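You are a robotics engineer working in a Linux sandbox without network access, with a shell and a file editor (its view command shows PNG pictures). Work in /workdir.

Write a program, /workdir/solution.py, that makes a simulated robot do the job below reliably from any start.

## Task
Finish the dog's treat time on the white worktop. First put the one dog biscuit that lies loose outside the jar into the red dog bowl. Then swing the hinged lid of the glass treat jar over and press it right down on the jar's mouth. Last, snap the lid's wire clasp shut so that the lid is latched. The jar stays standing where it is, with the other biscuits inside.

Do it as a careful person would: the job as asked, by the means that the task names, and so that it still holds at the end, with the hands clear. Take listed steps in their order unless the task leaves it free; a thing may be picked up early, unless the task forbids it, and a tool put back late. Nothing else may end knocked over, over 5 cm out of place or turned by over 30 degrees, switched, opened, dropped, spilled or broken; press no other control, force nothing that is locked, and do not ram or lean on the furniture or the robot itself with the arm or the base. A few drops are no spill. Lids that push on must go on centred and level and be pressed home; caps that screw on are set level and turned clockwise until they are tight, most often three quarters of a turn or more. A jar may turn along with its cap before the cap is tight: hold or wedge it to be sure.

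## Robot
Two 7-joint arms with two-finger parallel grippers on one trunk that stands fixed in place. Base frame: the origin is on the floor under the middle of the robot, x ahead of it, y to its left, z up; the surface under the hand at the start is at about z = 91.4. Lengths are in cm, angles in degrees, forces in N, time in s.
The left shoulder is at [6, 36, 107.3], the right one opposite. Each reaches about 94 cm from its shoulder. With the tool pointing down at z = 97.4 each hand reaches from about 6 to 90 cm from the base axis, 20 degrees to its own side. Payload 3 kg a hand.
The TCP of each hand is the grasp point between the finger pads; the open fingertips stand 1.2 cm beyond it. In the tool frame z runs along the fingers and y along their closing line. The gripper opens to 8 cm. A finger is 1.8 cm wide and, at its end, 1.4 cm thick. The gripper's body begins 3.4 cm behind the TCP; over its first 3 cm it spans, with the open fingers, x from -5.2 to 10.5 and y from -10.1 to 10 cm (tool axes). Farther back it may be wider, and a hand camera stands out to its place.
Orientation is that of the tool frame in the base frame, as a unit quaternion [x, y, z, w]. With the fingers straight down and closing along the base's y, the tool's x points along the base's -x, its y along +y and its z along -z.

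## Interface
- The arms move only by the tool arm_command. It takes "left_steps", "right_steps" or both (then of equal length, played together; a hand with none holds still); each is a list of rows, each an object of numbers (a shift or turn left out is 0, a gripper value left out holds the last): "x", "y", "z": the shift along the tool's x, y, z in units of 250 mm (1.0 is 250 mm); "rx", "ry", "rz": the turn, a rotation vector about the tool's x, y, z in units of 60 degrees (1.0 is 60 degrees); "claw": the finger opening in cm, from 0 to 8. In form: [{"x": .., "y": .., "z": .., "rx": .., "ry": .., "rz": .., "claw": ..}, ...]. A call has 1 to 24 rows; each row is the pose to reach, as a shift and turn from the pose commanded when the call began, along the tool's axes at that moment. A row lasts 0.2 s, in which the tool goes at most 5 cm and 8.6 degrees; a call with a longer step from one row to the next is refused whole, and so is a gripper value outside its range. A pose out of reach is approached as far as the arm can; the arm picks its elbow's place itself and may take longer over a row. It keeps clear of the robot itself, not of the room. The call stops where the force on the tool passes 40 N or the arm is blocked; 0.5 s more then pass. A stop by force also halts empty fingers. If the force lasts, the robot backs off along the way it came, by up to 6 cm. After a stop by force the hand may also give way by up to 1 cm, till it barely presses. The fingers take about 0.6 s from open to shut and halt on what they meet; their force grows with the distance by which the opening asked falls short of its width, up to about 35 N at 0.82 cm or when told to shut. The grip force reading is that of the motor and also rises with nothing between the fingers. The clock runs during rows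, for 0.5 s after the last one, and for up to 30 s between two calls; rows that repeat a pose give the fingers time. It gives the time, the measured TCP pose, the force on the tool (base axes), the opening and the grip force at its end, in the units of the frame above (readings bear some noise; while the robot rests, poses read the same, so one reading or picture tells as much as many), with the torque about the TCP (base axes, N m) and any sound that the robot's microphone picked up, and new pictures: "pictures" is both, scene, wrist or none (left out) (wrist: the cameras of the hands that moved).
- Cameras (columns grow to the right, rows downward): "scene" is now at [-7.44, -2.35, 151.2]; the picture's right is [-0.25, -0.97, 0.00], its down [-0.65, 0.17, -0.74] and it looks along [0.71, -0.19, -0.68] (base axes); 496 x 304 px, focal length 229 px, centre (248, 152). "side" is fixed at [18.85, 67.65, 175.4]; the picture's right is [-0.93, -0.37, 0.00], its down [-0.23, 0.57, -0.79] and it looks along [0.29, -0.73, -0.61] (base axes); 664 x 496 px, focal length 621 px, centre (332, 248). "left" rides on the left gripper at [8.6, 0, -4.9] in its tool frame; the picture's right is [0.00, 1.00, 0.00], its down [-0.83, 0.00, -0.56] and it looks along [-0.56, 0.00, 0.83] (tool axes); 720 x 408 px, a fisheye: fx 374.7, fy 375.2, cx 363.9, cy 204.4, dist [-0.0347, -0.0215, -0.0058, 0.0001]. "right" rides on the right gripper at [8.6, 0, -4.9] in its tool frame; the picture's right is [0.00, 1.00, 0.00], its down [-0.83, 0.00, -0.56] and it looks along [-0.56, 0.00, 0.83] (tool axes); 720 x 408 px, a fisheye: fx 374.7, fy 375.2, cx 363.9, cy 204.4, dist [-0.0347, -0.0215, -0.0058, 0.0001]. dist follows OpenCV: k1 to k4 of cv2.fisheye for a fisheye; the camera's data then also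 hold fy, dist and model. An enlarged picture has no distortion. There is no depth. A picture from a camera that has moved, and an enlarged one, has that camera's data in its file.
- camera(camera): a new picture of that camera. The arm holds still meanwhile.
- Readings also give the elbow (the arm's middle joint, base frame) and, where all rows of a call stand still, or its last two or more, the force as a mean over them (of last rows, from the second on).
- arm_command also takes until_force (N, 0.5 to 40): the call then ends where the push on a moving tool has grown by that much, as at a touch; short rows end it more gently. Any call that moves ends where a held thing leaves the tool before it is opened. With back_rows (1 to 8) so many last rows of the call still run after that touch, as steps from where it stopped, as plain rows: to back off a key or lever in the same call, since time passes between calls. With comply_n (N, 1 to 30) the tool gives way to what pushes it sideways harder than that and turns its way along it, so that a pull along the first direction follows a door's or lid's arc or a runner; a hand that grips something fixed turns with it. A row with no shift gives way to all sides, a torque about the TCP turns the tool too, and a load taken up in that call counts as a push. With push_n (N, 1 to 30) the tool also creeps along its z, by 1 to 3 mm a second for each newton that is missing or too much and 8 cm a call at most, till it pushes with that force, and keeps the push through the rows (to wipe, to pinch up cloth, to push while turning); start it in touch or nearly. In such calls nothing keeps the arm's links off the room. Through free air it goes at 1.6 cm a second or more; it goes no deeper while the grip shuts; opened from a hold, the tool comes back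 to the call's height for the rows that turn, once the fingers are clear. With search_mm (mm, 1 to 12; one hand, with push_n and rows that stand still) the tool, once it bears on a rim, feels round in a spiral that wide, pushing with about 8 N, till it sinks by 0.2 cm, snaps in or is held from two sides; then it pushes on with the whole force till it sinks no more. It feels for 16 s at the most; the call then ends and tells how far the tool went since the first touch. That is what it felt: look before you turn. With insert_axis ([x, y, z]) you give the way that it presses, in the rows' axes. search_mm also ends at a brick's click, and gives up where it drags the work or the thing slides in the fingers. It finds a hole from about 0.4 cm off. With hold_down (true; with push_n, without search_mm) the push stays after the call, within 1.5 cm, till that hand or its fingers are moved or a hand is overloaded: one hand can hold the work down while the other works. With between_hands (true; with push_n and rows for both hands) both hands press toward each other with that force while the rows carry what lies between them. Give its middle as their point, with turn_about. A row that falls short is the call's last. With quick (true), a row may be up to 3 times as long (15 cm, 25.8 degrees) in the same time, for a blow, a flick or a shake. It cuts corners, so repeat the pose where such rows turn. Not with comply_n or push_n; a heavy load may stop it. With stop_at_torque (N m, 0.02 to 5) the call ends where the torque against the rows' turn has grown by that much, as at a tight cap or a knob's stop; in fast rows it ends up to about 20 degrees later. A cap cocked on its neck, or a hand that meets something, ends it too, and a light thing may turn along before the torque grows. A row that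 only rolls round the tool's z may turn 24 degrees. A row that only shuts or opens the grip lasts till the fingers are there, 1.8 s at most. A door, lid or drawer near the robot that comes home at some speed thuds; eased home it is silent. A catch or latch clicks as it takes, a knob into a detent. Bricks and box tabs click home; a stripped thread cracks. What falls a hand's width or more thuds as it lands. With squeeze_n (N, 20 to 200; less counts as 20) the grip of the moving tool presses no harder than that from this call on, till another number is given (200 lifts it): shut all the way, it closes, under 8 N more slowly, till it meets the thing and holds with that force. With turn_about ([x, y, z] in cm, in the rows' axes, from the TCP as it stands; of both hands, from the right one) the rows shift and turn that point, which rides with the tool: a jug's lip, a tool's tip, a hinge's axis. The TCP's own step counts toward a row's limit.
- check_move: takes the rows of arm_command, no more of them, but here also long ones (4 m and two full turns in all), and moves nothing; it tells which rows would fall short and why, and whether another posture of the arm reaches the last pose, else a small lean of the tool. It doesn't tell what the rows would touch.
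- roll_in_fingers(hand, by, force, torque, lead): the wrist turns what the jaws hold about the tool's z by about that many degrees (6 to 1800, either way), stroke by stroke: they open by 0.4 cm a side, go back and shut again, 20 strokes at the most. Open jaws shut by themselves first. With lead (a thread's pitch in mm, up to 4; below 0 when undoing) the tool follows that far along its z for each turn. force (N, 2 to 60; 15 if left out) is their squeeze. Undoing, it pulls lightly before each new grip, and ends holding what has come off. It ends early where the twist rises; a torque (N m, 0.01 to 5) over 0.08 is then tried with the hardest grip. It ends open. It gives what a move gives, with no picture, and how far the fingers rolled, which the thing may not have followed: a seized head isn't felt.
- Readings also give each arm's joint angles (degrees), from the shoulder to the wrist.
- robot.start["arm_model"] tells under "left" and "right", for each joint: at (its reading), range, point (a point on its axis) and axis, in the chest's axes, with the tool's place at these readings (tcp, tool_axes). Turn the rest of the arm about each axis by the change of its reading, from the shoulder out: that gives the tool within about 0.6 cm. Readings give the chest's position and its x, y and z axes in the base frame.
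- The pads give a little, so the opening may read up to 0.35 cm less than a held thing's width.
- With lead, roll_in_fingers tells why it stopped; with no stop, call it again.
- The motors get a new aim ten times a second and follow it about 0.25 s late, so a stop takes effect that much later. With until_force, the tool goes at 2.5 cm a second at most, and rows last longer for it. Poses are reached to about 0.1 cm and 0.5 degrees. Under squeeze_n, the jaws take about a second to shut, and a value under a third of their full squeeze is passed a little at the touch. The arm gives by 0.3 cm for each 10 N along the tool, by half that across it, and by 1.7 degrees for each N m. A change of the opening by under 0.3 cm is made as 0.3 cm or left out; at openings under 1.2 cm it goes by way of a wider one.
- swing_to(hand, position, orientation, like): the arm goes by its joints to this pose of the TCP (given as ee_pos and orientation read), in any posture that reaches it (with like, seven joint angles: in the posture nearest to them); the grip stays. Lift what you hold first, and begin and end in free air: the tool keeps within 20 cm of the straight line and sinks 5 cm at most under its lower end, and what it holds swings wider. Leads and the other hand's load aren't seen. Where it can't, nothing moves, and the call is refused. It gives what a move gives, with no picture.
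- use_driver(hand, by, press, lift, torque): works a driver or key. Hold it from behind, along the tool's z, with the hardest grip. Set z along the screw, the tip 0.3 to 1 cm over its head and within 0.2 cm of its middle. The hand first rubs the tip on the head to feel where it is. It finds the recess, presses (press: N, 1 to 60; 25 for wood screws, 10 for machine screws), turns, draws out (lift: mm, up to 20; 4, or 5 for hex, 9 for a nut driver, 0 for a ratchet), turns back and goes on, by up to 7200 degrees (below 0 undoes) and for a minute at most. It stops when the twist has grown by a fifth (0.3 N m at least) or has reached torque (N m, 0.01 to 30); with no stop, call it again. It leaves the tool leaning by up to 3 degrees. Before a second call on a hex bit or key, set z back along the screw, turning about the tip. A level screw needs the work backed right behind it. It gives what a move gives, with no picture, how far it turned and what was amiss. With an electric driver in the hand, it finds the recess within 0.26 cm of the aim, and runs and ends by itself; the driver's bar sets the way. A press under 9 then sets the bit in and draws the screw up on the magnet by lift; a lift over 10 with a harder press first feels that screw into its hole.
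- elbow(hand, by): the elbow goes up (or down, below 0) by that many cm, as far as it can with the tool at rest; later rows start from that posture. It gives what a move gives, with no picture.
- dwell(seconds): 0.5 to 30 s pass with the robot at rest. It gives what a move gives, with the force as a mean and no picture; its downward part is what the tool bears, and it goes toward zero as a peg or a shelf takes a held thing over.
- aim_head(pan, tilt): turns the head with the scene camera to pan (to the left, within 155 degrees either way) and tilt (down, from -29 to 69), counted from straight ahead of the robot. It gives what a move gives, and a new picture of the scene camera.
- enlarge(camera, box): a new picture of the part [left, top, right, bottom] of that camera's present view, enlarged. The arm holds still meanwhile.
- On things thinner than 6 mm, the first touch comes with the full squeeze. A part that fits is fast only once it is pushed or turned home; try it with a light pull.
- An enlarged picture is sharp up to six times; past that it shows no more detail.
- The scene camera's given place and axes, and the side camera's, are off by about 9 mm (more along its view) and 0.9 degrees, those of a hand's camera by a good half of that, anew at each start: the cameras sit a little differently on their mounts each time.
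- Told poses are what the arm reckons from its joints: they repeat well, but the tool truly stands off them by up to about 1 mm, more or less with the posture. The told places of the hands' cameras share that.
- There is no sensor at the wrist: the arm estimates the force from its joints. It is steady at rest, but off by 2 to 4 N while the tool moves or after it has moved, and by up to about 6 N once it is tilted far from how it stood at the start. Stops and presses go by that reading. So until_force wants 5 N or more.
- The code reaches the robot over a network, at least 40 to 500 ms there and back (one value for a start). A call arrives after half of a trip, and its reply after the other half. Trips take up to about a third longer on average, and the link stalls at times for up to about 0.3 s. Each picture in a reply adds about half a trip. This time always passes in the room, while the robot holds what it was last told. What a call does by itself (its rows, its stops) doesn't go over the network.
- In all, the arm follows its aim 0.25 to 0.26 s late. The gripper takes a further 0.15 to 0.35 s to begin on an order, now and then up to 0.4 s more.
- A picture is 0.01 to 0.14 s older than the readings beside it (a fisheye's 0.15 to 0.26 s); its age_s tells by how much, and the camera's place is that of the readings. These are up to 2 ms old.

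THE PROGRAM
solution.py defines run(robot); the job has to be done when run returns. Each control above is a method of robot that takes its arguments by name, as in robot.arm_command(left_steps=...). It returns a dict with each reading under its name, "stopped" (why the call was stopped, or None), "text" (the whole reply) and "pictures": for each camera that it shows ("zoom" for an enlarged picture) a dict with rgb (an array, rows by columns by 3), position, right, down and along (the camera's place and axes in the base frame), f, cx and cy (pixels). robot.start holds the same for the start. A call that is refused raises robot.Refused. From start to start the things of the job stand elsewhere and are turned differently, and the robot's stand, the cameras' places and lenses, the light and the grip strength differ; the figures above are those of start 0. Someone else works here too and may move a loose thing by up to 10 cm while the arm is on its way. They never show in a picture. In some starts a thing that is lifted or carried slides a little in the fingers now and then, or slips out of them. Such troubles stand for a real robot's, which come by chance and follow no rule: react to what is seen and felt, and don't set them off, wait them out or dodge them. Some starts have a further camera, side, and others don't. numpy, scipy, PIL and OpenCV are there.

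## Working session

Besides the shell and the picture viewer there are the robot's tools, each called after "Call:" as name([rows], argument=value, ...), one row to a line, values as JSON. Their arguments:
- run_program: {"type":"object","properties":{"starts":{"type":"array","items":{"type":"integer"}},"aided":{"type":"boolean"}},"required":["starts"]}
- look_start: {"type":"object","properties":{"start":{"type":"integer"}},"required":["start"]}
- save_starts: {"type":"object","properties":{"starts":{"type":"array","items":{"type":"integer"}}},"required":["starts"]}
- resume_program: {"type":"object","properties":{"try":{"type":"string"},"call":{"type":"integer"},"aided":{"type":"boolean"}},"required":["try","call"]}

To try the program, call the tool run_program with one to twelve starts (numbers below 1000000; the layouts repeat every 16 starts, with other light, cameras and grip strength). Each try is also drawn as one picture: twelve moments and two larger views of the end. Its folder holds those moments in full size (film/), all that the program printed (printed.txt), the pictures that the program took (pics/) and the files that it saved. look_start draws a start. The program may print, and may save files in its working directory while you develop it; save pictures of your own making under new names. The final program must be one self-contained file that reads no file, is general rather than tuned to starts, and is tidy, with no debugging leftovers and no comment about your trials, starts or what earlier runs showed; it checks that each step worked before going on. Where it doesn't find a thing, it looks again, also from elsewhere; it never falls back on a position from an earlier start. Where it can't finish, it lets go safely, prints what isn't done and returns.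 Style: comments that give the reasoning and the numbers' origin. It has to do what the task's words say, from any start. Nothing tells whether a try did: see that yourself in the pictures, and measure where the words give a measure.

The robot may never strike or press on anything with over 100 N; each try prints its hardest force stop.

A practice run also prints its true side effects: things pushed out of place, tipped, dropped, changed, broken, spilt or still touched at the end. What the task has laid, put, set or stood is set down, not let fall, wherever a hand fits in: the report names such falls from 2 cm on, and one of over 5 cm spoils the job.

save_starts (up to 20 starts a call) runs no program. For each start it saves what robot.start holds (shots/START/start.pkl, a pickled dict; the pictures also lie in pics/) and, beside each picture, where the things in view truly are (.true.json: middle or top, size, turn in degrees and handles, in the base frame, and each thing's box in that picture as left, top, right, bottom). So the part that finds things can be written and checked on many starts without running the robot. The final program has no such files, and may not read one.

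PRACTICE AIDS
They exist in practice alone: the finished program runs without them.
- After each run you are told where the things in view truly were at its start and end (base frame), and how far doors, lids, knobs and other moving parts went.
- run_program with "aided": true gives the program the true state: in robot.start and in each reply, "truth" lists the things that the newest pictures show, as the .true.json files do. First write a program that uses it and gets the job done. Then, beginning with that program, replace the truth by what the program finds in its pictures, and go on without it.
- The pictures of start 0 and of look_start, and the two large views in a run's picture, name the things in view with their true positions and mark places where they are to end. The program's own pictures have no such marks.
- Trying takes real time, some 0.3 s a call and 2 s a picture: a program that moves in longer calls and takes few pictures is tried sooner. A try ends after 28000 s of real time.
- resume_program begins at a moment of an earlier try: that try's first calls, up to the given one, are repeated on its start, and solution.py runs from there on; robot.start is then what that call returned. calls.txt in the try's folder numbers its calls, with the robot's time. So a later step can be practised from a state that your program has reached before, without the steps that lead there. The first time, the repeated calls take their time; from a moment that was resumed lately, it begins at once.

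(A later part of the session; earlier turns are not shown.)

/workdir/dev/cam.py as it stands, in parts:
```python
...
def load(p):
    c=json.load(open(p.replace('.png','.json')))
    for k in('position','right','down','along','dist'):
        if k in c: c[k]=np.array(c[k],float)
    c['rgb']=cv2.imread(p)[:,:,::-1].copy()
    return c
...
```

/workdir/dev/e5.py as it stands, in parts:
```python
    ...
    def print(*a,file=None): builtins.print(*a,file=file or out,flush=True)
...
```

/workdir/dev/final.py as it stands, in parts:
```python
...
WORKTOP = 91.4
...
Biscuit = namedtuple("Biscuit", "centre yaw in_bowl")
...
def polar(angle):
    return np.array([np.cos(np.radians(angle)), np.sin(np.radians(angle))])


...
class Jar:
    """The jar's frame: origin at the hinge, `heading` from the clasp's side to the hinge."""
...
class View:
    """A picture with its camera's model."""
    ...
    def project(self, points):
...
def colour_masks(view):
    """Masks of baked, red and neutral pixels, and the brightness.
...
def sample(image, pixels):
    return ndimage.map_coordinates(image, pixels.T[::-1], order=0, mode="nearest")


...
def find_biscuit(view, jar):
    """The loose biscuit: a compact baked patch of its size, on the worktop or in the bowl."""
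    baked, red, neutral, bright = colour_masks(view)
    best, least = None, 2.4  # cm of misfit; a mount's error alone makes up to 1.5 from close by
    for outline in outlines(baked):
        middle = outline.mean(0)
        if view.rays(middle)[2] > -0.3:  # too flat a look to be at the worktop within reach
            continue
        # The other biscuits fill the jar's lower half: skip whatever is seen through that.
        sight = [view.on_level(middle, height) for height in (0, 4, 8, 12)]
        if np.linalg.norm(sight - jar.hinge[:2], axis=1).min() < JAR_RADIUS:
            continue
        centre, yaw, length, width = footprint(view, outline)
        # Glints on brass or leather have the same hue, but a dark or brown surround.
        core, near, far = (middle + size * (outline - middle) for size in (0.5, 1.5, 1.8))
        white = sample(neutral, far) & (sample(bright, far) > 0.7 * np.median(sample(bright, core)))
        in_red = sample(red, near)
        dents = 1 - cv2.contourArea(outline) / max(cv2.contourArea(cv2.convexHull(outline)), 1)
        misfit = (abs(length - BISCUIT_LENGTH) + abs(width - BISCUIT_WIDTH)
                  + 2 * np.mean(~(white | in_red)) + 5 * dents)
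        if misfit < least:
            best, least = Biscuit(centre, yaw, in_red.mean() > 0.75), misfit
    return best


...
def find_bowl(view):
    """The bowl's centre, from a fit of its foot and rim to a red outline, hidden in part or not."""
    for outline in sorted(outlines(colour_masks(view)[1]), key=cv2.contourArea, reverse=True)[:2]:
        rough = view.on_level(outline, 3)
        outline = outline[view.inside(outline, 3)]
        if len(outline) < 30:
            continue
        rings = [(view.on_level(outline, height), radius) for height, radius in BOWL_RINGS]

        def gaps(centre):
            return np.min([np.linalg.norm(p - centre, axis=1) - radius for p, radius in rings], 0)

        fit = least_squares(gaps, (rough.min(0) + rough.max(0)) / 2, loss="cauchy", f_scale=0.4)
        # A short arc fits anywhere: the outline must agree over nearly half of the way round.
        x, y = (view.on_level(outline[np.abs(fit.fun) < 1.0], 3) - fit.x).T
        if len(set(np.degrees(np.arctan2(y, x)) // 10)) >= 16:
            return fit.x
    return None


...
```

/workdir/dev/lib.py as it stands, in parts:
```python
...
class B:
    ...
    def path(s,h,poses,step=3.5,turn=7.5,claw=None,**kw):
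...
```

Call:
run_program(starts=[3201,4818,6435,8052,9669,11286,12903,14520,16137,17754,19371,20988])

```text
start 3201: the program ran to its end; ended at 121 s after 69 calls; force stops 0; side effects: none; picture: runs/022_start3201/film.png
truly, at the start (base frame, cm): spare dog biscuit middle [42.7, -4.2, 92.0], turned 167.0 degrees; dog food bowl middle [34.1, -39.8, 94.1], turned 47.0 degrees; treat jar lid middle [74.8, 10.5, 119.1], turned to 150.0 degrees (shut 0.0, open 150.0); jar clasp middle [77.4, 13.0, 126.3], turned to 75.0 degrees (shut 0.0, open 75.0)
truly, at the end (base frame, cm): spare dog biscuit middle [33.7, -39.5, 93.0], turned 167.0 degrees; dog food bowl middle [34.1, -39.8, 94.1], turned 47.0 degrees; treat jar lid middle [68.4, 4.3, 113.1], turned to -0.0 degrees (shut 0.0, open 150.0); jar clasp middle [65.5, 1.6, 108.0], turned to 0.0 degrees (shut 0.0, open 75.0); dotted dog lead middle [63.1, -12.2, 93.0], its own corners [[59.3, -4.4, 91.5], [63.4, -16.8, 91.5], [63.4, -16.8, 94.5], [59.3, -4.4, 94.5]], 19% lying open; dog biscuit middle [66.7, 4.4, 101.7], turned -44.0 degrees; lead loop clamp middle [63.7, -16.8, 93.1], turned 63.0 degrees; snap hook middle [60.8, -0.5, 93.1], turned -122.0 degrees; dog biscuit middle [66.1, 5.9, 99.6], turned 76.0 degrees; dog biscuit middle [69.1, 2.0, 96.8], turned -32.0 degrees; dog biscuit middle [66.8, 4.4, 95.7], turned 69.0 degrees; dog biscuit middle [67.3, 6.1, 97.9], turned 159.0 degrees; dog biscuit middle [69.7, 6.5, 100.5], turned -50.0 degrees; dog biscuit middle [71.8, 3.0, 98.2], turned -117.0 degrees; dog biscuit middle [66.4, 8.8, 99.0], turned -127.0 degrees; dog biscuit middle [70.1, 1.6, 94.6], turned -35.0 degrees
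truly, parts that move: treat jar lid turns from 0 (shut) to 150 (open) degrees: 150 at the start, -0 to 150 on the way, -0 at the end; jar clasp turns from 0 (shut) to 75 (open) degrees: 75 at the start, -0 to 75 on the way, 0 at the end; left drawer slides from 0 (shut) to 420 (open) mm: 0 at the start, 0 to 0 on the way, 0 at the end; right drawer slides from 0 (shut) to 420 (open) mm: 0 at the start, 0 to 0 on the way, 0 at the end; left sunglasses arm turns from 0 (shut) to 87 (open) degrees: -0 at the start, -0 to -0 on the way, -0 at the end; crate bolt slides from 0 (shut) to 43 (open) mm: 0 at the start, 0 to 0 on the way, 0 at the end; right sunglasses arm turns from 0 (shut) to 87 (open) degrees: -0 at the start, -0 to -0 on the way, -0 at the end
Done: the biscuit is in the bowl, the lid is down and the clasp has clicked.

start 4818: the program ran to its end; ended at 123 s after 66 calls; force stops 0; side effects: none; picture: runs/022_start4818/film.png
truly, at the start (base frame, cm): spare dog biscuit middle [41.4, -4.3, 92.0], turned -129.0 degrees; dog food bowl middle [38.7, -32.6, 94.1], turned -114.0 degrees; treat jar lid middle [74.8, 10.5, 119.1], turned to 150.0 degrees (shut 0.0, open 150.0); jar clasp middle [77.4, 13.0, 126.3], turned to 75.0 degrees (shut 0.0, open 75.0); dog biscuit middle [66.6, 4.7, 102.1], turned -39.0 degrees; velvet hanger middle [70.0, 47.1, 125.0], turned 180.0 degrees
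truly, at the end (base frame, cm): spare dog biscuit middle [37.9, -32.6, 93.0], turned -129.0 degrees; dog food bowl middle [38.7, -32.6, 94.1], turned -114.0 degrees; treat jar lid middle [68.4, 4.3, 113.1], turned to -0.0 degrees (shut 0.0, open 150.0); jar clasp middle [65.5, 1.6, 108.0], turned to 0.0 degrees (shut 0.0, open 75.0); dotted dog lead middle [63.1, -12.2, 93.0], its own corners [[59.3, -4.4, 91.5], [63.4, -16.8, 91.5], [63.4, -16.8, 94.5], [59.3, -4.4, 94.5]], 19% lying open; dog biscuit middle [66.8, 4.4, 101.7], turned -44.0 degrees; lead loop clamp middle [63.7, -16.8, 93.1], turned 63.0 degrees; snap hook middle [60.8, -0.6, 93.1], turned -122.0 degrees; dog biscuit middle [66.1, 5.8, 99.6], turned 76.0 degrees; dog biscuit middle [69.1, 1.9, 96.8], turned -32.0 degrees; dog biscuit middle [66.8, 4.3, 95.7], turned 69.0 degrees; dog biscuit middle [67.3, 6.1, 97.9], turned 159.0 degrees; dog biscuit middle [69.7, 6.5, 100.5], turned -50.0 degrees; dog biscuit middle [71.8, 3.0, 98.2], turned -117.0 degrees; dog biscuit middle [66.4, 8.8, 99.0], turned -127.0 degrees; dog biscuit middle [70.1, 1.6, 94.6], turned -35.0 degrees
truly, parts that move: treat jar lid turns from 0 (shut) to 150 (open) degrees: 150 at the start, -0 to 150 on the way, -0 at the end; jar clasp turns from 0 (shut) to 75 (open) degrees: 75 at the start, -0 to 75 on the way, 0 at the end; left drawer slides from 0 (shut) to 420 (open) mm: 0 at the start, 0 to 0 on the way, 0 at the end; left sunglasses arm turns from 0 (shut) to 87 (open) degrees: -0 at the start, -0 to -0 on the way, -0 at the end; right drawer slides from 0 (shut) to 420 (open) mm: 0 at the start, 0 to 0 on the way, 0 at the end; crate bolt slides from 0 (shut) to 43 (open) mm: 0 at the start, 0 to 0 on the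 way, 0 at the end; right sunglasses arm turns from 0 (shut) to 87 (open) degrees: -0 at the start, -0 to -0 on the way, -0 at the end
Done: the biscuit is in the bowl, the lid is down and the clasp has clicked.

start 6435: the program ran to its end; ended at 122 s after 65 calls; force stops 0; side effects: none; picture: runs/022_start6435/film.png
truly, at the start (base frame, cm): spare dog biscuit middle [31.5, 7.9, 92.0], turned 12.0 degrees; dog food bowl middle [40.5, -17.4, 94.1], turned 161.0 degrees; treat jar lid middle [79.8, 20.5, 119.1], turned to 150.0 degrees (shut 0.0, open 150.0); jar clasp middle [82.4, 23.0, 126.3], turned to 75.0 degrees (shut 0.0, open 75.0)
truly, at the end (base frame, cm): spare dog biscuit middle [40.3, -17.7, 93.0], turned 14.0 degrees; dog food bowl middle [40.5, -17.4, 94.1], turned 161.0 degrees; treat jar lid middle [73.4, 14.3, 113.1], turned to -0.0 degrees (shut 0.0, open 150.0); jar clasp middle [70.5, 11.6, 108.0], turned to 0.0 degrees (shut 0.0, open 75.0); dotted dog lead middle [68.1, -2.2, 93.0], its own corners [[64.3, 5.6, 91.5], [68.4, -6.8, 91.5], [68.4, -6.8, 94.5], [64.3, 5.6, 94.5]], 19% lying open; lead loop clamp middle [68.7, -6.8, 93.1], turned 63.0 degrees; dog biscuit middle [71.7, 14.4, 101.7], turned -45.0 degrees; snap hook middle [65.9, 9.4, 93.1], turned -122.0 degrees; dog biscuit middle [71.1, 15.8, 99.6], turned 76.0 degrees; dog biscuit middle [74.1, 11.9, 96.8], turned -32.0 degrees; dog biscuit middle [71.8, 14.3, 95.7], turned 69.0 degrees; dog biscuit middle [72.3, 16.1, 97.9], turned 159.0 degrees; dog biscuit middle [74.7, 16.5, 100.5], turned -51.0 degrees; dog biscuit middle [76.7, 13.0, 98.2], turned -117.0 degrees; dog biscuit middle [71.4, 18.8, 99.0], turned -127.0 degrees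; dog biscuit middle [75.0, 11.6, 94.6], turned -35.0 degrees
truly, parts that move: treat jar lid turns from 0 (shut) to 150 (open) degrees: 150 at the start, -0 to 150 on the way, -0 at the end; jar clasp turns from 0 (shut) to 75 (open) degrees: 75 at the start, 0 to 75 on the way, 0 at the end; left drawer slides from 0 (shut) to 420 (open) mm: 0 at the start, 0 to 0 on the way, 0 at the end; crate bolt slides from 0 (shut) to 43 (open) mm: 0 at the start, 0 to 0 on the way, 0 at the end; right drawer slides from 0 (shut) to 420 (open) mm: 0 at the start, 0 to 0 on the way, 0 at the end; left sunglasses arm turns from 0 (shut) to 87 (open) degrees: -0 at the start, -0 to -0 on the way, -0 at the end
Done: the biscuit is in the bowl, the lid is down and the clasp has clicked.

start 8052: the program ran to its end; ended at 122 s after 72 calls; force stops 0; side effects: none; picture: runs/022_start8052/film.png
truly, at the start (base frame, cm): spare dog biscuit middle [40.0, -3.1, 92.0], turned 23.0 degrees; dog food bowl middle [39.2, -45.7, 94.1], turned 17.0 degrees; treat jar lid middle [74.8, 10.5, 119.1], turned to 150.0 degrees (shut 0.0, open 150.0); jar clasp middle [77.4, 13.0, 126.3], turned to 75.0 degrees (shut 0.0, open 75.0)
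truly, at the end (base frame, cm): spare dog biscuit middle [38.6, -45.8, 93.0], turned 23.0 degrees; dog food bowl middle [39.2, -45.7, 94.1], turned 17.0 degrees; treat jar lid middle [68.4, 4.3, 113.1], turned to -0.0 degrees (shut 0.0, open 150.0); jar clasp middle [65.5, 1.6, 108.0], turned to 0.0 degrees (shut 0.0, open 75.0); dotted dog lead middle [63.1, -12.2, 93.0], its own corners [[59.3, -4.4, 91.5], [63.4, -16.8, 91.5], [63.4, -16.8, 94.5], [59.3, -4.4, 94.5]], 19% lying open; lead loop clamp middle [63.7, -16.8, 93.1], turned 63.0 degrees; dog biscuit middle [66.8, 4.4, 101.7], turned -44.0 degrees; snap hook middle [60.8, -0.5, 93.1], turned -122.0 degrees; dog biscuit middle [66.1, 5.9, 99.6], turned 76.0 degrees; dog biscuit middle [69.1, 2.0, 96.8], turned -32.0 degrees; dog biscuit middle [66.8, 4.4, 95.7], turned 69.0 degrees; dog biscuit middle [67.3, 6.1, 97.9], turned 159.0 degrees; dog biscuit middle [69.8, 6.5, 100.5], turned -50.0 degrees; dog biscuit middle [71.8, 3.0, 98.2], turned -117.0 degrees; dog biscuit middle [66.4, 8.8, 99.0], turned -127.0 degrees; dog biscuit middle [70.1, 1.6, 94.6], turned -35.0 degrees
truly, parts that move: treat jar lid turns from 0 (shut) to 150 (open) degrees: 150 at the start, -0 to 150 on the way, -0 at the end; jar clasp turns from 0 (shut) to 75 (open) degrees: 75 at the start, 0 to 75 on the way, 0 at the end; left drawer slides from 0 (shut) to 420 (open) mm: 0 at the start, 0 to 0 on the way, 0 at the end; right drawer slides from 0 (shut) to 420 (open) mm: 0 at the start, 0 to 0 on the way, 0 at the end; right sunglasses arm turns from 0 (shut) to 87 (open) degrees: -0 at the start, -0 to -0 on the way, -0 at the end; crate bolt slides from 0 (shut) to 43 (open) mm: 0 at the start, 0 to 0 on the way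, 0 at the end; left sunglasses arm turns from 0 (shut) to 87 (open) degrees: -0 at the start, -0 to -0 on the way, -0 at the end
Done: the biscuit is in the bowl, the lid is down and the clasp has clicked.

start 9669: the program ran to its end; ended at 115 s after 67 calls; force stops 0; side effects: none; picture: runs/022_start9669/film.png
truly, at the start (base frame, cm): spare dog biscuit middle [35.3, 3.4, 92.0], turned -107.0 degrees; dog food bowl middle [39.1, -23.7, 94.1], turned -116.0 degrees; treat jar lid middle [74.8, 15.5, 119.1], turned to 150.0 degrees (shut 0.0, open 150.0); jar clasp middle [77.4, 18.0, 126.3], turned to 75.0 degrees (shut 0.0, open 75.0); velvet hanger middle [70.0, 52.1, 125.0], turned 180.0 degrees
truly, at the end (base frame, cm): spare dog biscuit middle [39.1, -23.8, 93.0], turned -105.0 degrees; dog food bowl middle [39.1, -23.7, 94.1], turned -116.0 degrees; treat jar lid middle [68.4, 9.3, 113.1], turned to -0.0 degrees (shut 0.0, open 150.0); jar clasp middle [65.5, 6.5, 108.0], turned to 0.0 degrees (shut 0.0, open 75.0); dotted dog lead middle [63.1, -7.2, 93.0], its own corners [[59.3, 0.6, 91.5], [63.4, -11.8, 91.5], [63.4, -11.8, 94.5], [59.3, 0.6, 94.5]], 19% lying open; lead loop clamp middle [63.7, -11.8, 93.1], turned 63.0 degrees; dog biscuit middle [66.8, 9.3, 101.7], turned -44.0 degrees; snap hook middle [60.8, 4.4, 93.1], turned -122.0 degrees; dog biscuit middle [66.1, 10.8, 99.6], turned 76.0 degrees; dog biscuit middle [69.1, 6.9, 96.8], turned -31.0 degrees; dog biscuit middle [66.8, 9.3, 95.7], turned 69.0 degrees; dog biscuit middle [67.3, 11.1, 97.9], turned 159.0 degrees; dog biscuit middle [69.7, 11.5, 100.5], turned -50.0 degrees; dog biscuit middle [71.8, 8.0, 98.2], turned -117.0 degrees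; dog biscuit middle [66.4, 13.8, 99.0], turned -127.0 degrees; dog biscuit middle [70.1, 6.6, 94.6], turned -35.0 degrees
truly, parts that move: treat jar lid turns from 0 (shut) to 150 (open) degrees: 150 at the start, -0 to 150 on the way, -0 at the end; jar clasp turns from 0 (shut) to 75 (open) degrees: 75 at the start, -0 to 75 on the way, 0 at the end; left drawer slides from 0 (shut) to 420 (open) mm: 0 at the start, 0 to 0 on the way, 0 at the end; crate bolt slides from 0 (shut) to 43 (open) mm: 0 at the start, 0 to 0 on the way, 0 at the end; right drawer slides from 0 (shut) to 420 (open) mm: 0 at the start, 0 to 0 on the way, 0 at the end
Done: the biscuit is in the bowl, the lid is down and the clasp has clicked.

start 11286: the program ran to its end; ended at 137 s after 69 calls; force stops 0; side effects: none; picture: runs/022_start11286/film.png
truly, at the start (base frame, cm): spare dog biscuit middle [42.5, -2.3, 92.0], turned -175.0 degrees; dog food bowl middle [40.0, -38.0, 94.1], turned 58.0 degrees; treat jar lid middle [79.8, 10.5, 119.1], turned to 150.0 degrees (shut 0.0, open 150.0); jar clasp middle [82.4, 13.0, 126.3], turned to 75.0 degrees (shut 0.0, open 75.0)
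truly, at the end (base frame, cm): spare dog biscuit middle [39.9, -38.4, 93.0], turned -173.0 degrees; dog food bowl middle [40.0, -38.0, 94.1], turned 58.0 degrees; treat jar lid middle [73.4, 4.3, 113.1], turned to -0.0 degrees (shut 0.0, open 150.0); jar clasp middle [70.5, 1.6, 108.0], turned to 0.0 degrees (shut 0.0, open 75.0); dotted dog lead middle [68.1, -12.2, 93.0], its own corners [[64.3, -4.4, 91.5], [68.4, -16.8, 91.5], [68.4, -16.8, 94.5], [64.3, -4.4, 94.5]], 19% lying open; lead loop clamp middle [68.7, -16.8, 93.1], turned 63.0 degrees; dog biscuit middle [71.8, 4.4, 101.7], turned -45.0 degrees; snap hook middle [65.8, -0.5, 93.1], turned -122.0 degrees; dog biscuit middle [71.1, 5.9, 99.6], turned 76.0 degrees; dog biscuit middle [74.1, 2.0, 96.7], turned -32.0 degrees; dog biscuit middle [71.8, 4.4, 95.7], turned 69.0 degrees; dog biscuit middle [72.3, 6.1, 97.9], turned 159.0 degrees; dog biscuit middle [74.8, 6.5, 100.5], turned -51.0 degrees; dog biscuit middle [76.8, 3.0, 98.2], turned -117.0 degrees; dog biscuit middle [71.4, 8.8, 99.0], turned -127.0 degrees; dog biscuit middle [75.1, 1.6, 94.6], turned -35.0 degrees
truly, parts that move: treat jar lid turns from 0 (shut) to 150 (open) degrees: 150 at the start, -0 to 150 on the way, -0 at the end; jar clasp turns from 0 (shut) to 75 (open) degrees: 75 at the start, -0 to 75 on the way, 0 at the end; left drawer slides from 0 (shut) to 420 (open) mm: 0 at the start, 0 to 0 on the way, 0 at the end; right drawer slides from 0 (shut) to 420 (open) mm: 0 at the start, 0 to 0 on the way, 0 at the end; left sunglasses arm turns from 0 (shut) to 87 (open) degrees: -0 at the start, -0 to -0 on the way, -0 at the end; crate bolt slides from 0 (shut) to 43 (open) mm: 0 at the start, 0 to 0 on the way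, 0 at the end; right sunglasses arm turns from 0 (shut) to 87 (open) degrees: -0 at the start, -0 to -0 on the way, -0 at the end
Done: the biscuit is in the bowl, the lid is down and the clasp has clicked.

start 12903: the program ran to its end; ended at 140 s after 67 calls; force stops 0; side effects: none; picture: runs/022_start12903/film.png
truly, at the start (base frame, cm): spare dog biscuit middle [51.6, -0.5, 92.0], turned 13.0 degrees; dog food bowl middle [44.4, -29.0, 94.1], turned -53.0 degrees; treat jar lid middle [79.8, 15.5, 119.1], turned to 150.0 degrees (shut 0.0, open 150.0); jar clasp middle [82.4, 18.0, 126.3], turned to 75.0 degrees (shut 0.0, open 75.0)
truly, at the end (base frame, cm): spare dog biscuit middle [44.5, -29.3, 93.0], turned 14.0 degrees; dog food bowl middle [44.4, -29.0, 94.1], turned -53.0 degrees; treat jar lid middle [73.4, 9.3, 113.1], turned to -0.0 degrees (shut 0.0, open 150.0); jar clasp middle [70.5, 6.6, 108.0], turned to 0.0 degrees (shut 0.0, open 75.0); dotted dog lead middle [68.1, -7.2, 93.0], its own corners [[64.3, 0.6, 91.5], [68.4, -11.8, 91.5], [68.4, -11.8, 94.5], [64.3, 0.6, 94.5]], 19% lying open; dog biscuit middle [71.8, 9.3, 101.7], turned -45.0 degrees; lead loop clamp middle [68.7, -11.8, 93.1], turned 63.0 degrees; snap hook middle [65.8, 4.4, 93.1], turned -122.0 degrees; dog biscuit middle [71.1, 10.8, 99.6], turned 76.0 degrees; dog biscuit middle [74.1, 6.9, 96.7], turned -32.0 degrees; dog biscuit middle [71.8, 9.3, 95.7], turned 69.0 degrees; dog biscuit middle [72.3, 11.1, 97.9], turned 159.0 degrees; dog biscuit middle [74.8, 11.5, 100.5], turned -51.0 degrees; dog biscuit middle [76.8, 8.0, 98.2], turned -117.0 degrees; dog biscuit middle [71.4, 13.8, 99.0], turned -127.0 degrees; dog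 biscuit middle [75.1, 6.6, 94.6], turned -35.0 degrees
truly, parts that move: treat jar lid turns from 0 (shut) to 150 (open) degrees: 150 at the start, -0 to 150 on the way, -0 at the end; jar clasp turns from 0 (shut) to 75 (open) degrees: 75 at the start, -0 to 75 on the way, 0 at the end; left drawer slides from 0 (shut) to 420 (open) mm: 0 at the start, 0 to 0 on the way, 0 at the end; left sunglasses arm turns from 0 (shut) to 87 (open) degrees: -0 at the start, -0 to -0 on the way, -0 at the end; right drawer slides from 0 (shut) to 420 (open) mm: 0 at the start, 0 to 0 on the way, 0 at the end; crate bolt slides from 0 (shut) to 43 (open) mm: 0 at the start, 0 to 0 on the way, 0 at the end; right sunglasses arm turns from 0 (shut) to 87 (open) degrees: -0 at the start, -0 to -0 on the way, -0 at the end
Done: the biscuit is in the bowl, the lid is down and the clasp has clicked.

start 14520: the program ran to its end; ended at 135 s after 67 calls; force stops 0; side effects: none; picture: runs/022_start14520/film.png
truly, at the start (base frame, cm): spare dog biscuit middle [37.5, 1.0, 92.0], turned -64.0 degrees; dog food bowl middle [38.4, -18.7, 94.1], turned 80.0 degrees; treat jar lid middle [79.8, 15.5, 119.1], turned to 150.0 degrees (shut 0.0, open 150.0); jar clasp middle [82.4, 18.0, 126.3], turned to 75.0 degrees (shut 0.0, open 75.0); velvet hanger middle [75.0, 52.1, 125.0], turned 180.0 degrees
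truly, at the end (base frame, cm): spare dog biscuit middle [38.0, -18.1, 93.0], turned -62.0 degrees; dog food bowl middle [38.4, -18.7, 94.1], turned 80.0 degrees; treat jar lid middle [73.4, 9.3, 113.1], turned to -0.0 degrees (shut 0.0, open 150.0); jar clasp middle [70.5, 6.6, 108.0], turned to 0.0 degrees (shut 0.0, open 75.0); dotted dog lead middle [68.1, -7.2, 93.0], its own corners [[64.3, 0.6, 91.5], [68.4, -11.8, 91.5], [68.4, -11.8, 94.5], [64.3, 0.6, 94.5]], 19% lying open; dog biscuit middle [71.8, 9.4, 101.7], turned -45.0 degrees; lead loop clamp middle [68.7, -11.8, 93.1], turned 63.0 degrees; snap hook middle [65.8, 4.4, 93.1], turned -122.0 degrees; dog biscuit middle [71.1, 10.9, 99.6], turned 76.0 degrees; dog biscuit middle [74.1, 6.9, 96.7], turned -32.0 degrees; dog biscuit middle [72.3, 11.1, 97.9], turned 159.0 degrees; dog biscuit middle [71.8, 9.4, 95.7], turned 69.0 degrees; dog biscuit middle [74.8, 11.5, 100.5], turned -51.0 degrees; dog biscuit middle [76.8, 8.0, 98.2], turned -117.0 degrees; dog biscuit middle [71.4, 13.8, 99.0], turned -127.0 degrees; dog biscuit middle [75.1, 6.6, 94.6], turned -35.0 degrees
truly, parts that move: treat jar lid turns from 0 (shut) to 150 (open) degrees: 150 at the start, -0 to 150 on the way, -0 at the end; jar clasp turns from 0 (shut) to 75 (open) degrees: 75 at the start, -0 to 75 on the way, 0 at the end; left drawer slides from 0 (shut) to 420 (open) mm: 0 at the start, 0 to 0 on the way, 0 at the end; crate bolt slides from 0 (shut) to 43 (open) mm: 0 at the start, 0 to 0 on the way, 0 at the end; right drawer slides from 0 (shut) to 420 (open) mm: 0 at the start, 0 to 0 on the way, 0 at the end
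Done: the biscuit is in the bowl, the lid is down and the clasp has clicked.

start 16137: the program ran to its end; ended at 70 s after 65 calls; force stops 0; side effects: none; picture: runs/022_start16137/film.png
truly, at the start (base frame, cm): spare dog biscuit middle [51.0, 6.7, 92.0], turned -44.0 degrees; dog food bowl middle [43.0, -11.1, 94.1], turned 107.0 degrees; treat jar lid middle [74.8, 20.5, 119.1], turned to 150.0 degrees (shut 0.0, open 150.0); jar clasp middle [77.4, 23.0, 126.3], turned to 75.0 degrees (shut 0.0, open 75.0)
truly, at the end (base frame, cm): spare dog biscuit middle [51.0, 6.7, 92.0], turned -44.0 degrees; dog food bowl middle [43.0, -11.1, 94.1], turned 107.0 degrees; treat jar lid middle [74.8, 20.5, 119.1], turned to 150.0 degrees (shut 0.0, open 150.0); jar clasp middle [77.4, 23.0, 126.3], turned to 75.0 degrees (shut 0.0, open 75.0); dog biscuit middle [66.6, 14.7, 102.1], turned -39.0 degrees; dog biscuit middle [66.1, 15.9, 99.8], turned 82.0 degrees; snap hook middle [60.9, 9.4, 93.1], turned -122.0 degrees; dog biscuit middle [66.6, 18.6, 99.1], turned -129.0 degrees; dog biscuit middle [67.4, 16.0, 97.9], turned 161.0 degrees; dog biscuit middle [69.6, 16.4, 100.7], turned -50.0 degrees; dog biscuit middle [66.8, 14.3, 95.8], turned 65.0 degrees; dog biscuit middle [69.1, 12.0, 96.9], turned -28.0 degrees; dotted dog lead middle [63.1, -2.2, 93.0], its own corners [[59.3, 5.6, 91.5], [63.4, -6.8, 91.5], [63.4, -6.8, 94.5], [59.3, 5.6, 94.5]], 19% lying open; dog biscuit middle [65.7, 17.9, 95.9], turned -109.0 degrees; dog biscuit middle [71.8, 13.1, 98.3], turned -119.0 degrees; dog biscuit middle [70.7, 18.0, 99.3], turned 159.0 degrees
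truly, parts that move: treat jar lid turns from 0 (shut) to 150 (open) degrees: 150 at the start, 150 to 150 on the way, 150 at the end; jar clasp turns from 0 (shut) to 75 (open) degrees: 75 at the start, 75 to 75 on the way, 75 at the end; left drawer slides from 0 (shut) to 420 (open) mm: 0 at the start, 0 to 0 on the way, 0 at the end
Not done: put the biscuit into the bowl, shut the lid, latch the clasp. Reason: the biscuit could not be picked up and held.

start 17754: the program ran to its end; ended at 135 s after 69 calls; force stops 0; side effects: none; picture: runs/022_start17754/film.png
truly, at the start (base frame, cm): spare dog biscuit middle [36.5, 0.8, 92.0], turned -73.0 degrees; dog food bowl middle [33.1, -41.3, 94.1], turned -70.0 degrees; treat jar lid middle [74.8, 10.5, 119.1], turned to 150.0 degrees (shut 0.0, open 150.0); jar clasp middle [77.4, 13.0, 126.3], turned to 75.0 degrees (shut 0.0, open 75.0)
truly, at the end (base frame, cm): spare dog biscuit middle [33.2, -41.5, 93.0], turned -72.0 degrees; dog food bowl middle [33.1, -41.3, 94.1], turned -70.0 degrees; treat jar lid middle [68.4, 4.3, 113.1], turned to -0.0 degrees (shut 0.0, open 150.0); jar clasp middle [65.5, 1.6, 108.0], turned to 0.0 degrees (shut 0.0, open 75.0); dotted dog lead middle [63.1, -12.2, 93.0], its own corners [[59.3, -4.4, 91.5], [63.4, -16.8, 91.5], [63.4, -16.8, 94.5], [59.3, -4.4, 94.5]], 19% lying open; lead loop clamp middle [63.7, -16.8, 93.1], turned 63.0 degrees; dog biscuit middle [66.8, 4.4, 101.7], turned -45.0 degrees; snap hook middle [60.8, -0.6, 93.1], turned -122.0 degrees; dog biscuit middle [66.1, 5.8, 99.6], turned 76.0 degrees; dog biscuit middle [69.1, 1.9, 96.8], turned -32.0 degrees; dog biscuit middle [66.8, 4.3, 95.7], turned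 69.0 degrees; dog biscuit middle [67.3, 6.1, 97.9], turned 159.0 degrees; dog biscuit middle [69.8, 6.5, 100.5], turned -51.0 degrees; dog biscuit middle [71.8, 3.0, 98.2], turned -117.0 degrees; dog biscuit middle [66.4, 8.8, 99.0], turned -127.0 degrees; dog biscuit middle [70.1, 1.6, 94.6], turned -35.0 degrees
truly, parts that move: treat jar lid turns from 0 (shut) to 150 (open) degrees: 150 at the start, -0 to 150 on the way, -0 at the end; jar clasp turns from 0 (shut) to 75 (open) degrees: 75 at the start, -0 to 75 on the way, 0 at the end; left drawer slides from 0 (shut) to 420 (open) mm: 0 at the start, 0 to 0 on the way, 0 at the end; right drawer slides from 0 (shut) to 420 (open) mm: 0 at the start, 0 to 0 on the way, 0 at the end; crate bolt slides from 0 (shut) to 43 (open) mm: 0 at the start, 0 to 0 on the way, 0 at the end; right sunglasses arm turns from 0 (shut) to 87 (open) degrees: -0 at the start, -0 to -0 on the way, -0 at the end; left sunglasses arm turns from 0 (shut) to 87 (open) degrees: -0 at the start, -0 to -0 on the way, -0 at the end
Done: the biscuit is in the bowl, the lid is down and the clasp has clicked.

start 19371: the program ran to its end; ended at 119 s after 66 calls; force stops 0; side effects: none; picture: runs/022_start19371/film.png
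truly, at the start (base frame, cm): spare dog biscuit middle [51.6, 0.2, 92.0], turned -16.0 degrees; dog food bowl middle [39.5, -40.0, 94.1], turned 108.0 degrees; treat jar lid middle [74.8, 15.5, 119.1], turned to 150.0 degrees (shut 0.0, open 150.0); jar clasp middle [77.4, 18.0, 126.3], turned to 75.0 degrees (shut 0.0, open 75.0)
truly, at the end (base frame, cm): spare dog biscuit middle [39.2, -39.6, 93.0], turned -16.0 degrees; dog food bowl middle [39.5, -40.0, 94.1], turned 108.0 degrees; treat jar lid middle [68.4, 9.3, 113.1], turned to -0.0 degrees (shut 0.0, open 150.0); jar clasp middle [65.5, 6.6, 108.0], turned to 0.0 degrees (shut 0.0, open 75.0); dotted dog lead middle [63.1, -7.2, 93.0], its own corners [[59.3, 0.6, 91.5], [63.4, -11.8, 91.5], [63.4, -11.8, 94.5], [59.3, 0.6, 94.5]], 19% lying open; lead loop clamp middle [63.7, -11.8, 93.1], turned 63.0 degrees; dog biscuit middle [66.8, 9.4, 101.7], turned -44.0 degrees; snap hook middle [60.8, 4.5, 93.1], turned -122.0 degrees; dog biscuit middle [66.1, 10.9, 99.6], turned 76.0 degrees; dog biscuit middle [69.1, 7.0, 96.8], turned -31.0 degrees; dog biscuit middle [66.8, 9.4, 95.7], turned 69.0 degrees; dog biscuit middle [67.3, 11.1, 97.9], turned 159.0 degrees; dog biscuit middle [69.7, 11.5, 100.5], turned -50.0 degrees; dog biscuit middle [71.8, 8.0, 98.2], turned -117.0 degrees; dog biscuit middle [66.4, 13.8, 99.0], turned -127.0 degrees; dog biscuit middle [70.1, 6.6, 94.6], turned -35.0 degrees
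truly, parts that move: treat jar lid turns from 0 (shut) to 150 (open) degrees: 150 at the start, -0 to 150 on the way, -0 at the end; jar clasp turns from 0 (shut) to 75 (open) degrees: 75 at the start, 0 to 75 on the way, 0 at the end; left drawer slides from 0 (shut) to 420 (open) mm: 0 at the start, 0 to 0 on the way, 0 at the end; right drawer slides from 0 (shut) to 420 (open) mm: 0 at the start, 0 to 0 on the way, 0 at the end; left sunglasses arm turns from 0 (shut) to 87 (open) degrees: -0 at the start, -0 to -0 on the way, -0 at the end; right sunglasses arm turns from 0 (shut) to 87 (open) degrees: -0 at the start, -0 to -0 on the way, -0 at the end; crate bolt slides from 0 (shut) to 43 (open) mm: 0 at the start, 0 to 0 on the way, 0 at the end
Done: the biscuit is in the bowl, the lid is down and the clasp has clicked.

start 20988: the program ran to its end; ended at 129 s after 66 calls; force stops 0; side effects: none; picture: runs/022_start20988/film.png
truly, at the start (base frame, cm): spare dog biscuit middle [48.6, 1.4, 92.0], turned -28.0 degrees; dog food bowl middle [43.5, -26.5, 94.1], turned -145.0 degrees; treat jar lid middle [79.8, 15.5, 119.1], turned to 150.0 degrees (shut 0.0, open 150.0); jar clasp middle [82.4, 18.0, 126.3], turned to 75.0 degrees (shut 0.0, open 75.0); laundry pod tub middle [80.0, -2.0, 158.6], turned -86.0 degrees
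truly, at the end (base frame, cm): spare dog biscuit middle [43.3, -27.0, 93.0], turned -28.0 degrees; dog food bowl middle [43.5, -26.5, 94.1], turned -145.0 degrees; treat jar lid middle [73.4, 9.3, 113.1], turned to -0.0 degrees (shut 0.0, open 150.0); jar clasp middle [70.5, 6.6, 108.0], turned to 0.0 degrees (shut 0.0, open 75.0); dotted dog lead middle [68.1, -7.2, 93.0], its own corners [[64.3, 0.6, 91.5], [68.4, -11.8, 91.5], [68.4, -11.8, 94.5], [64.3, 0.6, 94.5]], 19% lying open; lead loop clamp middle [68.7, -11.8, 93.1], turned 63.0 degrees; dog biscuit middle [71.8, 9.4, 101.7], turned -45.0 degrees; snap hook middle [65.8, 4.5, 93.1], turned -122.0 degrees; dog biscuit middle [71.1, 10.9, 99.6], turned 76.0 degrees; dog biscuit middle [74.1, 6.9, 96.8], turned -32.0 degrees; dog biscuit middle [71.8, 9.4, 95.7], turned 69.0 degrees; dog biscuit middle [72.3, 11.1, 97.9], turned 159.0 degrees; dog biscuit middle [74.8, 11.5, 100.5], turned -51.0 degrees; dog biscuit middle [76.8, 8.0, 98.2], turned -117.0 degrees; dog biscuit middle [71.4, 13.8, 99.0], turned -127.0 degrees; dog biscuit middle [75.1, 6.6, 94.6], turned -35.0 degrees
truly, parts that move: treat jar lid turns from 0 (shut) to 150 (open) degrees: 150 at the start, -0 to 150 on the way, -0 at the end; jar clasp turns from 0 (shut) to 75 (open) degrees: 75 at the start, 0 to 75 on the way, 0 at the end; left drawer slides from 0 (shut) to 420 (open) mm: 0 at the start, 0 to 0 on the way, 0 at the end; crate bolt slides from 0 (shut) to 43 (open) mm: 0 at the start, 0 to 0 on the way, 0 at the end; right drawer slides from 0 (shut) to 420 (open) mm: 0 at the start, 0 to 0 on the way, 0 at the end; right sunglasses arm turns from 0 (shut) to 87 (open) degrees: -0 at the start, -0 to -0 on the way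, -0 at the end; left sunglasses arm turns from 0 (shut) to 87 (open) degrees: -0 at the start, -0 to -0 on the way, -0 at the end
Done: the biscuit is in the bowl, the lid is down and the clasp has clicked.
```

```bash
cd /workdir && ls runs/022_start16137/pics | grep png | tr '\n' ' '; head -24 runs/022_start16137/calls.txt | tr '\n' ';'; cat dev/t7.py | head -30; cat dev/mont.py
```

```text
000_left.png 000_right.png 000_scene.png 000_side.png 002_left.png 003_scene.png 004_scene.png 008_right.png 010_right.png 014_right.png 016_scene.png 017_scene.png 019_right.png 021_right.png 025_right.png 027_scene.png 028_scene.png 030_right.png 032_right.png 036_right.png 038_scene.png 039_scene.png 041_right.png 043_right.png 047_right.png 049_scene.png 050_scene.png 052_right.png 054_right.png 058_right.png 060_scene.png 061_scene.png 063_right.png 065_right.png 069_right.png 071_scene.png 1 1.4 s arm_command;2 1.6 s camera;3 2.1 s camera;4 2.5 s camera;5 5.1 s arm_command;6 7.8 s arm_command;7 8.0 s camera;8 9.4 s arm_command;9 9.6 s camera;10 10.7 s arm_command;11 13.3 s arm_command;12 13.5 s camera;13 16.4 s arm_command;14 16.5 s camera;15 16.8 s camera;16 18.6 s arm_command;17 18.8 s camera;18 20.2 s arm_command;19 20.4 s camera;20 21.5 s arm_command;21 24.0 s arm_command;22 24.1 s camera;23 27.0 s arm_command;24 27.1 s camera;import sys,glob,json,time,pickle
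exec(open('dev/final.py').read())
sys.path.insert(0,'dev'); from cam import load
np.set_printoptions(precision=2,suppress=True,linewidth=170)
def truth(i):
    T={}
    for f in glob.glob(f'shots/{i}/pics/*.true.json'):
        for t in json.load(open(f))['things']: T[t['name']]=t
    return T
if __name__=='__main__':
  R={}
  for d in sorted(glob.glob('shots/*')):
    i=int(d[6:]); s=pickle.load(open(d+'/start.pkl','rb')); T=truth(i); true=Jar(T['treat jar lid']['pivot'],44)
    b=T['spare dog biscuit']; w=T['dog food bowl']['centre']; j0=None
    for n in('scene','left','right'):
        v=View(s['pictures'][n],n); t=time.time(); j=find_jar(v); j0=j0 or j
        if j: R.setdefault('jar '+n,[]).append(np.r_[(j.hinge-true.hinge)[:2],j.heading-44,time.time()-t])
        x=find_biscuit(v,j0)
        if x: R.setdefault('bis '+n,[]).append(np.r_[x.centre-b['centre'][:2],(x.yaw-b['yaw']+90)%180-90,x.in_bowl])
        x=find_bowl(v)
        if x is not None: R.setdefault('bowl '+n,[]).append(x-w[:2])
  for k,r in sorted(R.items()): print(k,len(r)); print(np.percentile(r,[0,10,50,90,100],axis=0).T)
  for r in sorted(glob.glob('runs/00[78]*')):
    i=int(r.split('start')[1]); T=truth(i); true=Jar(T['treat jar lid']['pivot'],44); b=T['spare dog biscuit']; w=T['dog food bowl']['centre']
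    o=[]
    for f in sorted(glob.glob(r+'/pics/*_right.png'))[1:9]:
        v=View(load(f),'right'); x=find_biscuit(v,true); y=find_bowl(v)
        o.append(f"{round(v.position[2]-96.3)}:{x and (np.round(x.centre-(w if x.in_bowl else b['centre'])[:2],1),bool(x.in_bowl))} {None if y is None else np.round(y-w[:2],1)}")
    print(r,*o,sep='\n   ')
import sys,cv2,numpy as np,os
cols=int(sys.argv[1]); w=int(sys.argv[2]); fs=sys.argv[3:]; h=int(w*408/720); t=[]
for f in fs:
    im=cv2.imread(f); s=min(w/im.shape[1],h/im.shape[0]); im=cv2.resize(im,None,fx=s,fy=s,interpolation=cv2.INTER_AREA)
    c=np.zeros((h,w,3),np.uint8); c[:im.shape[0],:im.shape[1]]=im[:h,:w]
    cv2.putText(c,'/'.join(f.split('/')[-3::2])[:-4],(3,14),0,.45,(0,255,0),1); t.append(c)
while len(t)%cols: t.append(t[0]*0)
cv2.imwrite('/workdir/pics/a.png',np.vstack([np.hstack(t[r:r+cols]) for r in range(0,len(t),cols)]))
```

```bash
cd /workdir && d=runs/022_start16137/pics; python3 dev/mont.py 2 600 $d/008_right.png $d/010_right.png $d/014_right.png runs/015_start217/pics/014_right.png; cat > dev/t8.py <<'E'
import sys,glob
exec(open('dev/final.py').read())
sys.path.insert(0,'dev'); from cam import load
np.set_printoptions(precision=2,suppress=True,linewidth=170)
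jar=Jar([72.2,18,114.9],44)
for n in ('008','010','014'):
    v=View(load(f'runs/022_start16137/pics/{n}_right.png'),'right')
    print(n,v.position,find_biscuit(v,jar),'bright',v.rgb.mean((0,1)))
    c=np.array([51.0,6.7]); spots=c+0.7*polar(np.arange(0,360,30)).T
    px=v.project([[x,y,WORKTOP+.65] for x,y in spots]); m=colour_masks(v)
    print(px.mean(0), sample(m[0],px).mean(), sample(m[3],px))
    log = np.log(cv2.GaussianBlur(v.rgb.astype(np.float32), (0, 0), 0.8) + 4); t=-np.diff(log,axis=2)
    print(sample(t[...,0],px),sample(t[...,1],px))
    cv2.imwrite(f'pics/m{n}.png',np.where(m[0][...,None],[0,255,255],v.rgb[...,::-1]).astype(np.uint8))
E
python3 dev/t8.py
```

```text
008 [ 48.4    3.12 111.13] Biscuit(centre=array([51.57,  6.87]), yaw=np.float64(-43.134662558161445), in_bowl=np.False_) bright [92.56 89.49 95.05]
[385.44  65.49] 1.0 [ 84.09  87.09  81.94  86.51  92.05 112.31 115.62 114.5  111.   104.98  95.83  89.51]
[0.26 0.24 0.25 0.24 0.23 0.23 0.23 0.24 0.24 0.24 0.25 0.24] [0.32 0.32 0.33 0.31 0.3  0.27 0.28 0.28 0.29 0.29 0.28 0.3 ]
010 [ 45.01   2.72 103.22] Biscuit(centre=array([50.79,  6.46]), yaw=np.float64(-45.25221017757265), in_bowl=np.False_) bright [89.59 85.85 92.19]
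[369.51 192.58] 1.0 [79.9  75.12 75.64 77.24 76.58 77.99 81.78 83.04 86.69 82.81 76.46 76.84]
[0.22 0.24 0.23 0.24 0.24 0.25 0.25 0.25 0.23 0.25 0.24 0.24] [0.3  0.32 0.3  0.3  0.34 0.32 0.3  0.29 0.3  0.29 0.3  0.29]
014 [43.98  2.6  96.75] None bright [93.22 89.71 94.57]
[365.58 371.5 ] 0.3333333333333333 [72.67 76.39 77.4  77.79 78.46 76.87 43.8  52.61 52.83 40.28 58.29 63.71]
[0.03 0.02 0.04 0.03 0.03 0.03 0.21 0.23 0.24 0.22 0.07 0.04] [-0.03 -0.03 -0.02 -0.02 -0.02 -0.02  0.23  0.34  0.3   0.15 -0.03 -0.04]
```

View /workdir/pics/a.png

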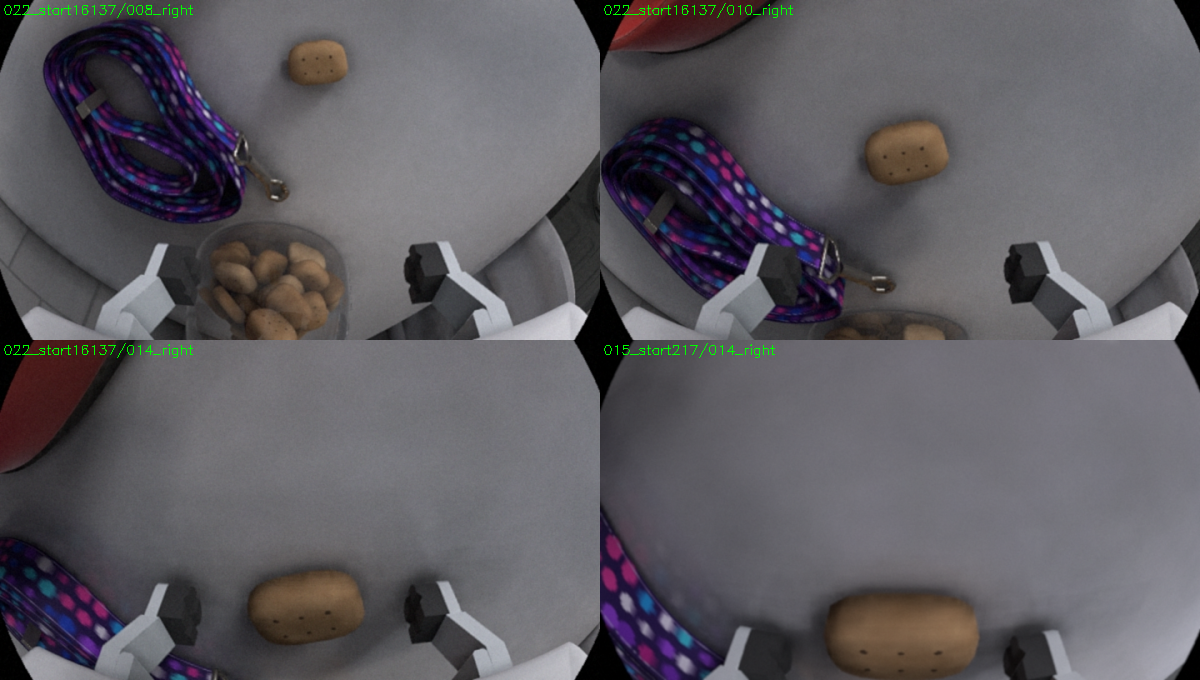

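```bash
cd /workdir && cat > dev/t9.py <<'E'
import sys,glob,json,re
src=open('dev/final.py').read()
src=src.replace("            best, least = Biscuit(centre, yaw, in_red.mean() > 0.75), misfit\n    return best","            best, least = Biscuit(centre, yaw, in_red.mean() > 0.75), misfit\n    M['m']=least\n    return best")
src=src.replace("        if len(set(np.degrees(np.arctan2(y, x)) // 10)) >= 16:","        M['s']=len(set(np.degrees(np.arctan2(y, x)) // 10))\n        if M['s'] >= 16:")
M={}; exec(src)
sys.path.insert(0,'dev'); from cam import load
np.set_printoptions(precision=2,suppress=True,linewidth=170)
def truth(i):
    return {t['name']:t for f in glob.glob(f'shots/{i}/pics/*.true.json') for t in json.load(open(f))['things']}
def share(view,c,r):
    g=np.mgrid[-r:r:15j,-r:r:15j].reshape(2,-1).T; g=g[np.linalg.norm(g,axis=1)<=r]+c
    return sample(colour_masks(view)[0],view.project([[x,y,WORKTOP+.65] for x,y in g])).mean()
for r in sorted(glob.glob('runs/015*')+glob.glob('runs/022*')+glob.glob('runs/012*')+glob.glob('runs/02[3-9]*')):
    i=int(r.split('start')[1])%16; T=truth(i); jar=Jar(T['treat jar lid']['pivot'],44); b=np.array(T['spare dog biscuit']['centre'][:2]); w=T['dog food bowl']['centre'][:2]
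    o=[]; est=None
    for f in sorted(glob.glob(r+'/pics/*_right.png'))[1:6]:
        v=View(load(f),'right'); h=round(v.position[2]-96.3)
        if h in(15,16,7,8) :
            x=find_biscuit(v,jar); est=x or est; o.append(f"h{h} m{M['m']:.2f} e{np.linalg.norm(x.centre-b):.2f}" if x else f'h{h} None')
        elif h<4: o.append(f"low {share(v,est.centre,.7):.2f} {share(v,est.centre,2.5):.2f}")
        elif h in(9,10):
            y=find_bowl(v); o.append(f"bowl s{M['s']} e{np.linalg.norm(y-w):.2f}" if y is not None else 'bowl None'); break
    print(r[5:],*o,sep=' | ')
E
python3 dev/t9.py
```

```text
012_start100 | h16 m0.35 e0.37 | h8 m0.92 e0.45 | low 1.00 0.80 | bowl s27 e0.39
012_start101 | h16 m0.30 e0.19 | h8 m0.37 e0.10 | low 1.00 0.57 | bowl s23 e0.95
012_start104 | h16 m0.38 e0.15 | h8 m0.57 e0.08 | low 1.00 0.77 | bowl s26 e0.21
012_start106 | h16 m0.70 e0.77 | h8 m1.18 e1.10 | low 1.00 0.85 | bowl None
012_start107 | h16 m0.26 e0.26 | h8 m0.48 e0.41 | low 1.00 0.58 | bowl s22 e0.23
012_start108 | h16 m0.15 e0.37 | h8 m0.26 e0.33 | low 1.00 0.70 | bowl s26 e0.80
012_start109 | h16 m0.25 e0.34 | h8 m0.22 e0.31 | low 1.00 0.70 | bowl s26 e0.25
012_start98 | h16 m0.50 e0.26 | h8 m0.73 e0.49 | low 1.00 0.81 | bowl s25 e0.82
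015_start208 | h16 m0.37 e0.47 | h8 m0.48 e0.43 | low 1.00 0.60 | bowl s27 e0.38
015_start209 | h16 m0.17 e0.21 | h8 m0.26 e0.07 | low 1.00 0.66 | bowl s26 e0.61
015_start210 | h16 m0.28 e0.39 | h8 m0.52 e0.40 | low 1.00 0.79 | bowl s27 e0.63
015_start211 | h16 m0.53 e0.19 | h8 m0.44 e0.23 | low 1.00 0.62 | bowl s25 e0.11
015_start215 | h16 m0.29 e0.23 | h8 m0.41 e0.38 | low 1.00 0.78 | bowl s26 e0.22
015_start217 | h16 m0.77 e0.41 | h8 m1.22 e1.03 | low 1.00 0.87 | bowl s20 e0.31
015_start222 | h16 m0.22 e0.78 | h8 m0.24 e0.78 | low 1.00 0.70 | bowl s26 e0.96
015_start223 | h16 m0.21 e0.95 | h8 m0.31 e1.06 | low 1.00 0.74 | bowl s28 e0.72
022_start11286 | h16 m0.23 e0.52 | h8 m0.23 e0.47 | low 1.00 0.72 | bowl s25 e0.41
022_start12903 | h16 m0.27 e0.49 | h8 m0.31 e0.32 | low 1.00 0.74 | bowl s26 e0.44
022_start14520 | h16 m0.21 e0.42 | h8 m0.32 e0.45 | low 1.00 0.60 | bowl s20 e0.40
022_start16137 | h15 m0.75 e0.60 | h7 m1.28 e0.32 | low 0.40 0.30 | h15 m0.75 e0.60 | h7 m1.30 e0.32
022_start17754 | h16 m0.34 e0.31 | h8 m0.54 e0.40 | low 1.00 0.75 | bowl s28 e0.53
022_start19371 | h16 m0.25 e0.68 | h8 m0.21 e0.55 | low 1.00 0.72 | bowl s29 e0.34
022_start20988 | h16 m0.24 e0.46 | h8 m0.26 e0.43 | low 1.00 0.69 | bowl s26 e0.52
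022_start3201 | h16 m0.31 e0.20 | h8 m0.49 e0.47 | low 1.00 0.77 | bowl s26 e0.15
022_start4818 | h16 m0.45 e0.44 | h8 m0.66 e0.33 | low 1.00 0.77 | bowl s27 e0.77
022_start6435 | h16 m0.66 e0.52 | h8 m0.64 e0.68 | low 1.00 0.74 | bowl s29 e0.45
022_start8052 | h16 m0.32 e0.05 | h8 m0.47 e0.10 | low 1.00 0.77 | bowl s28 e0.44
022_start9669 | h16 m0.40 e0.21 | h8 m0.58 e0.06 | low 1.00 0.75 | bowl s26 e0.21
```

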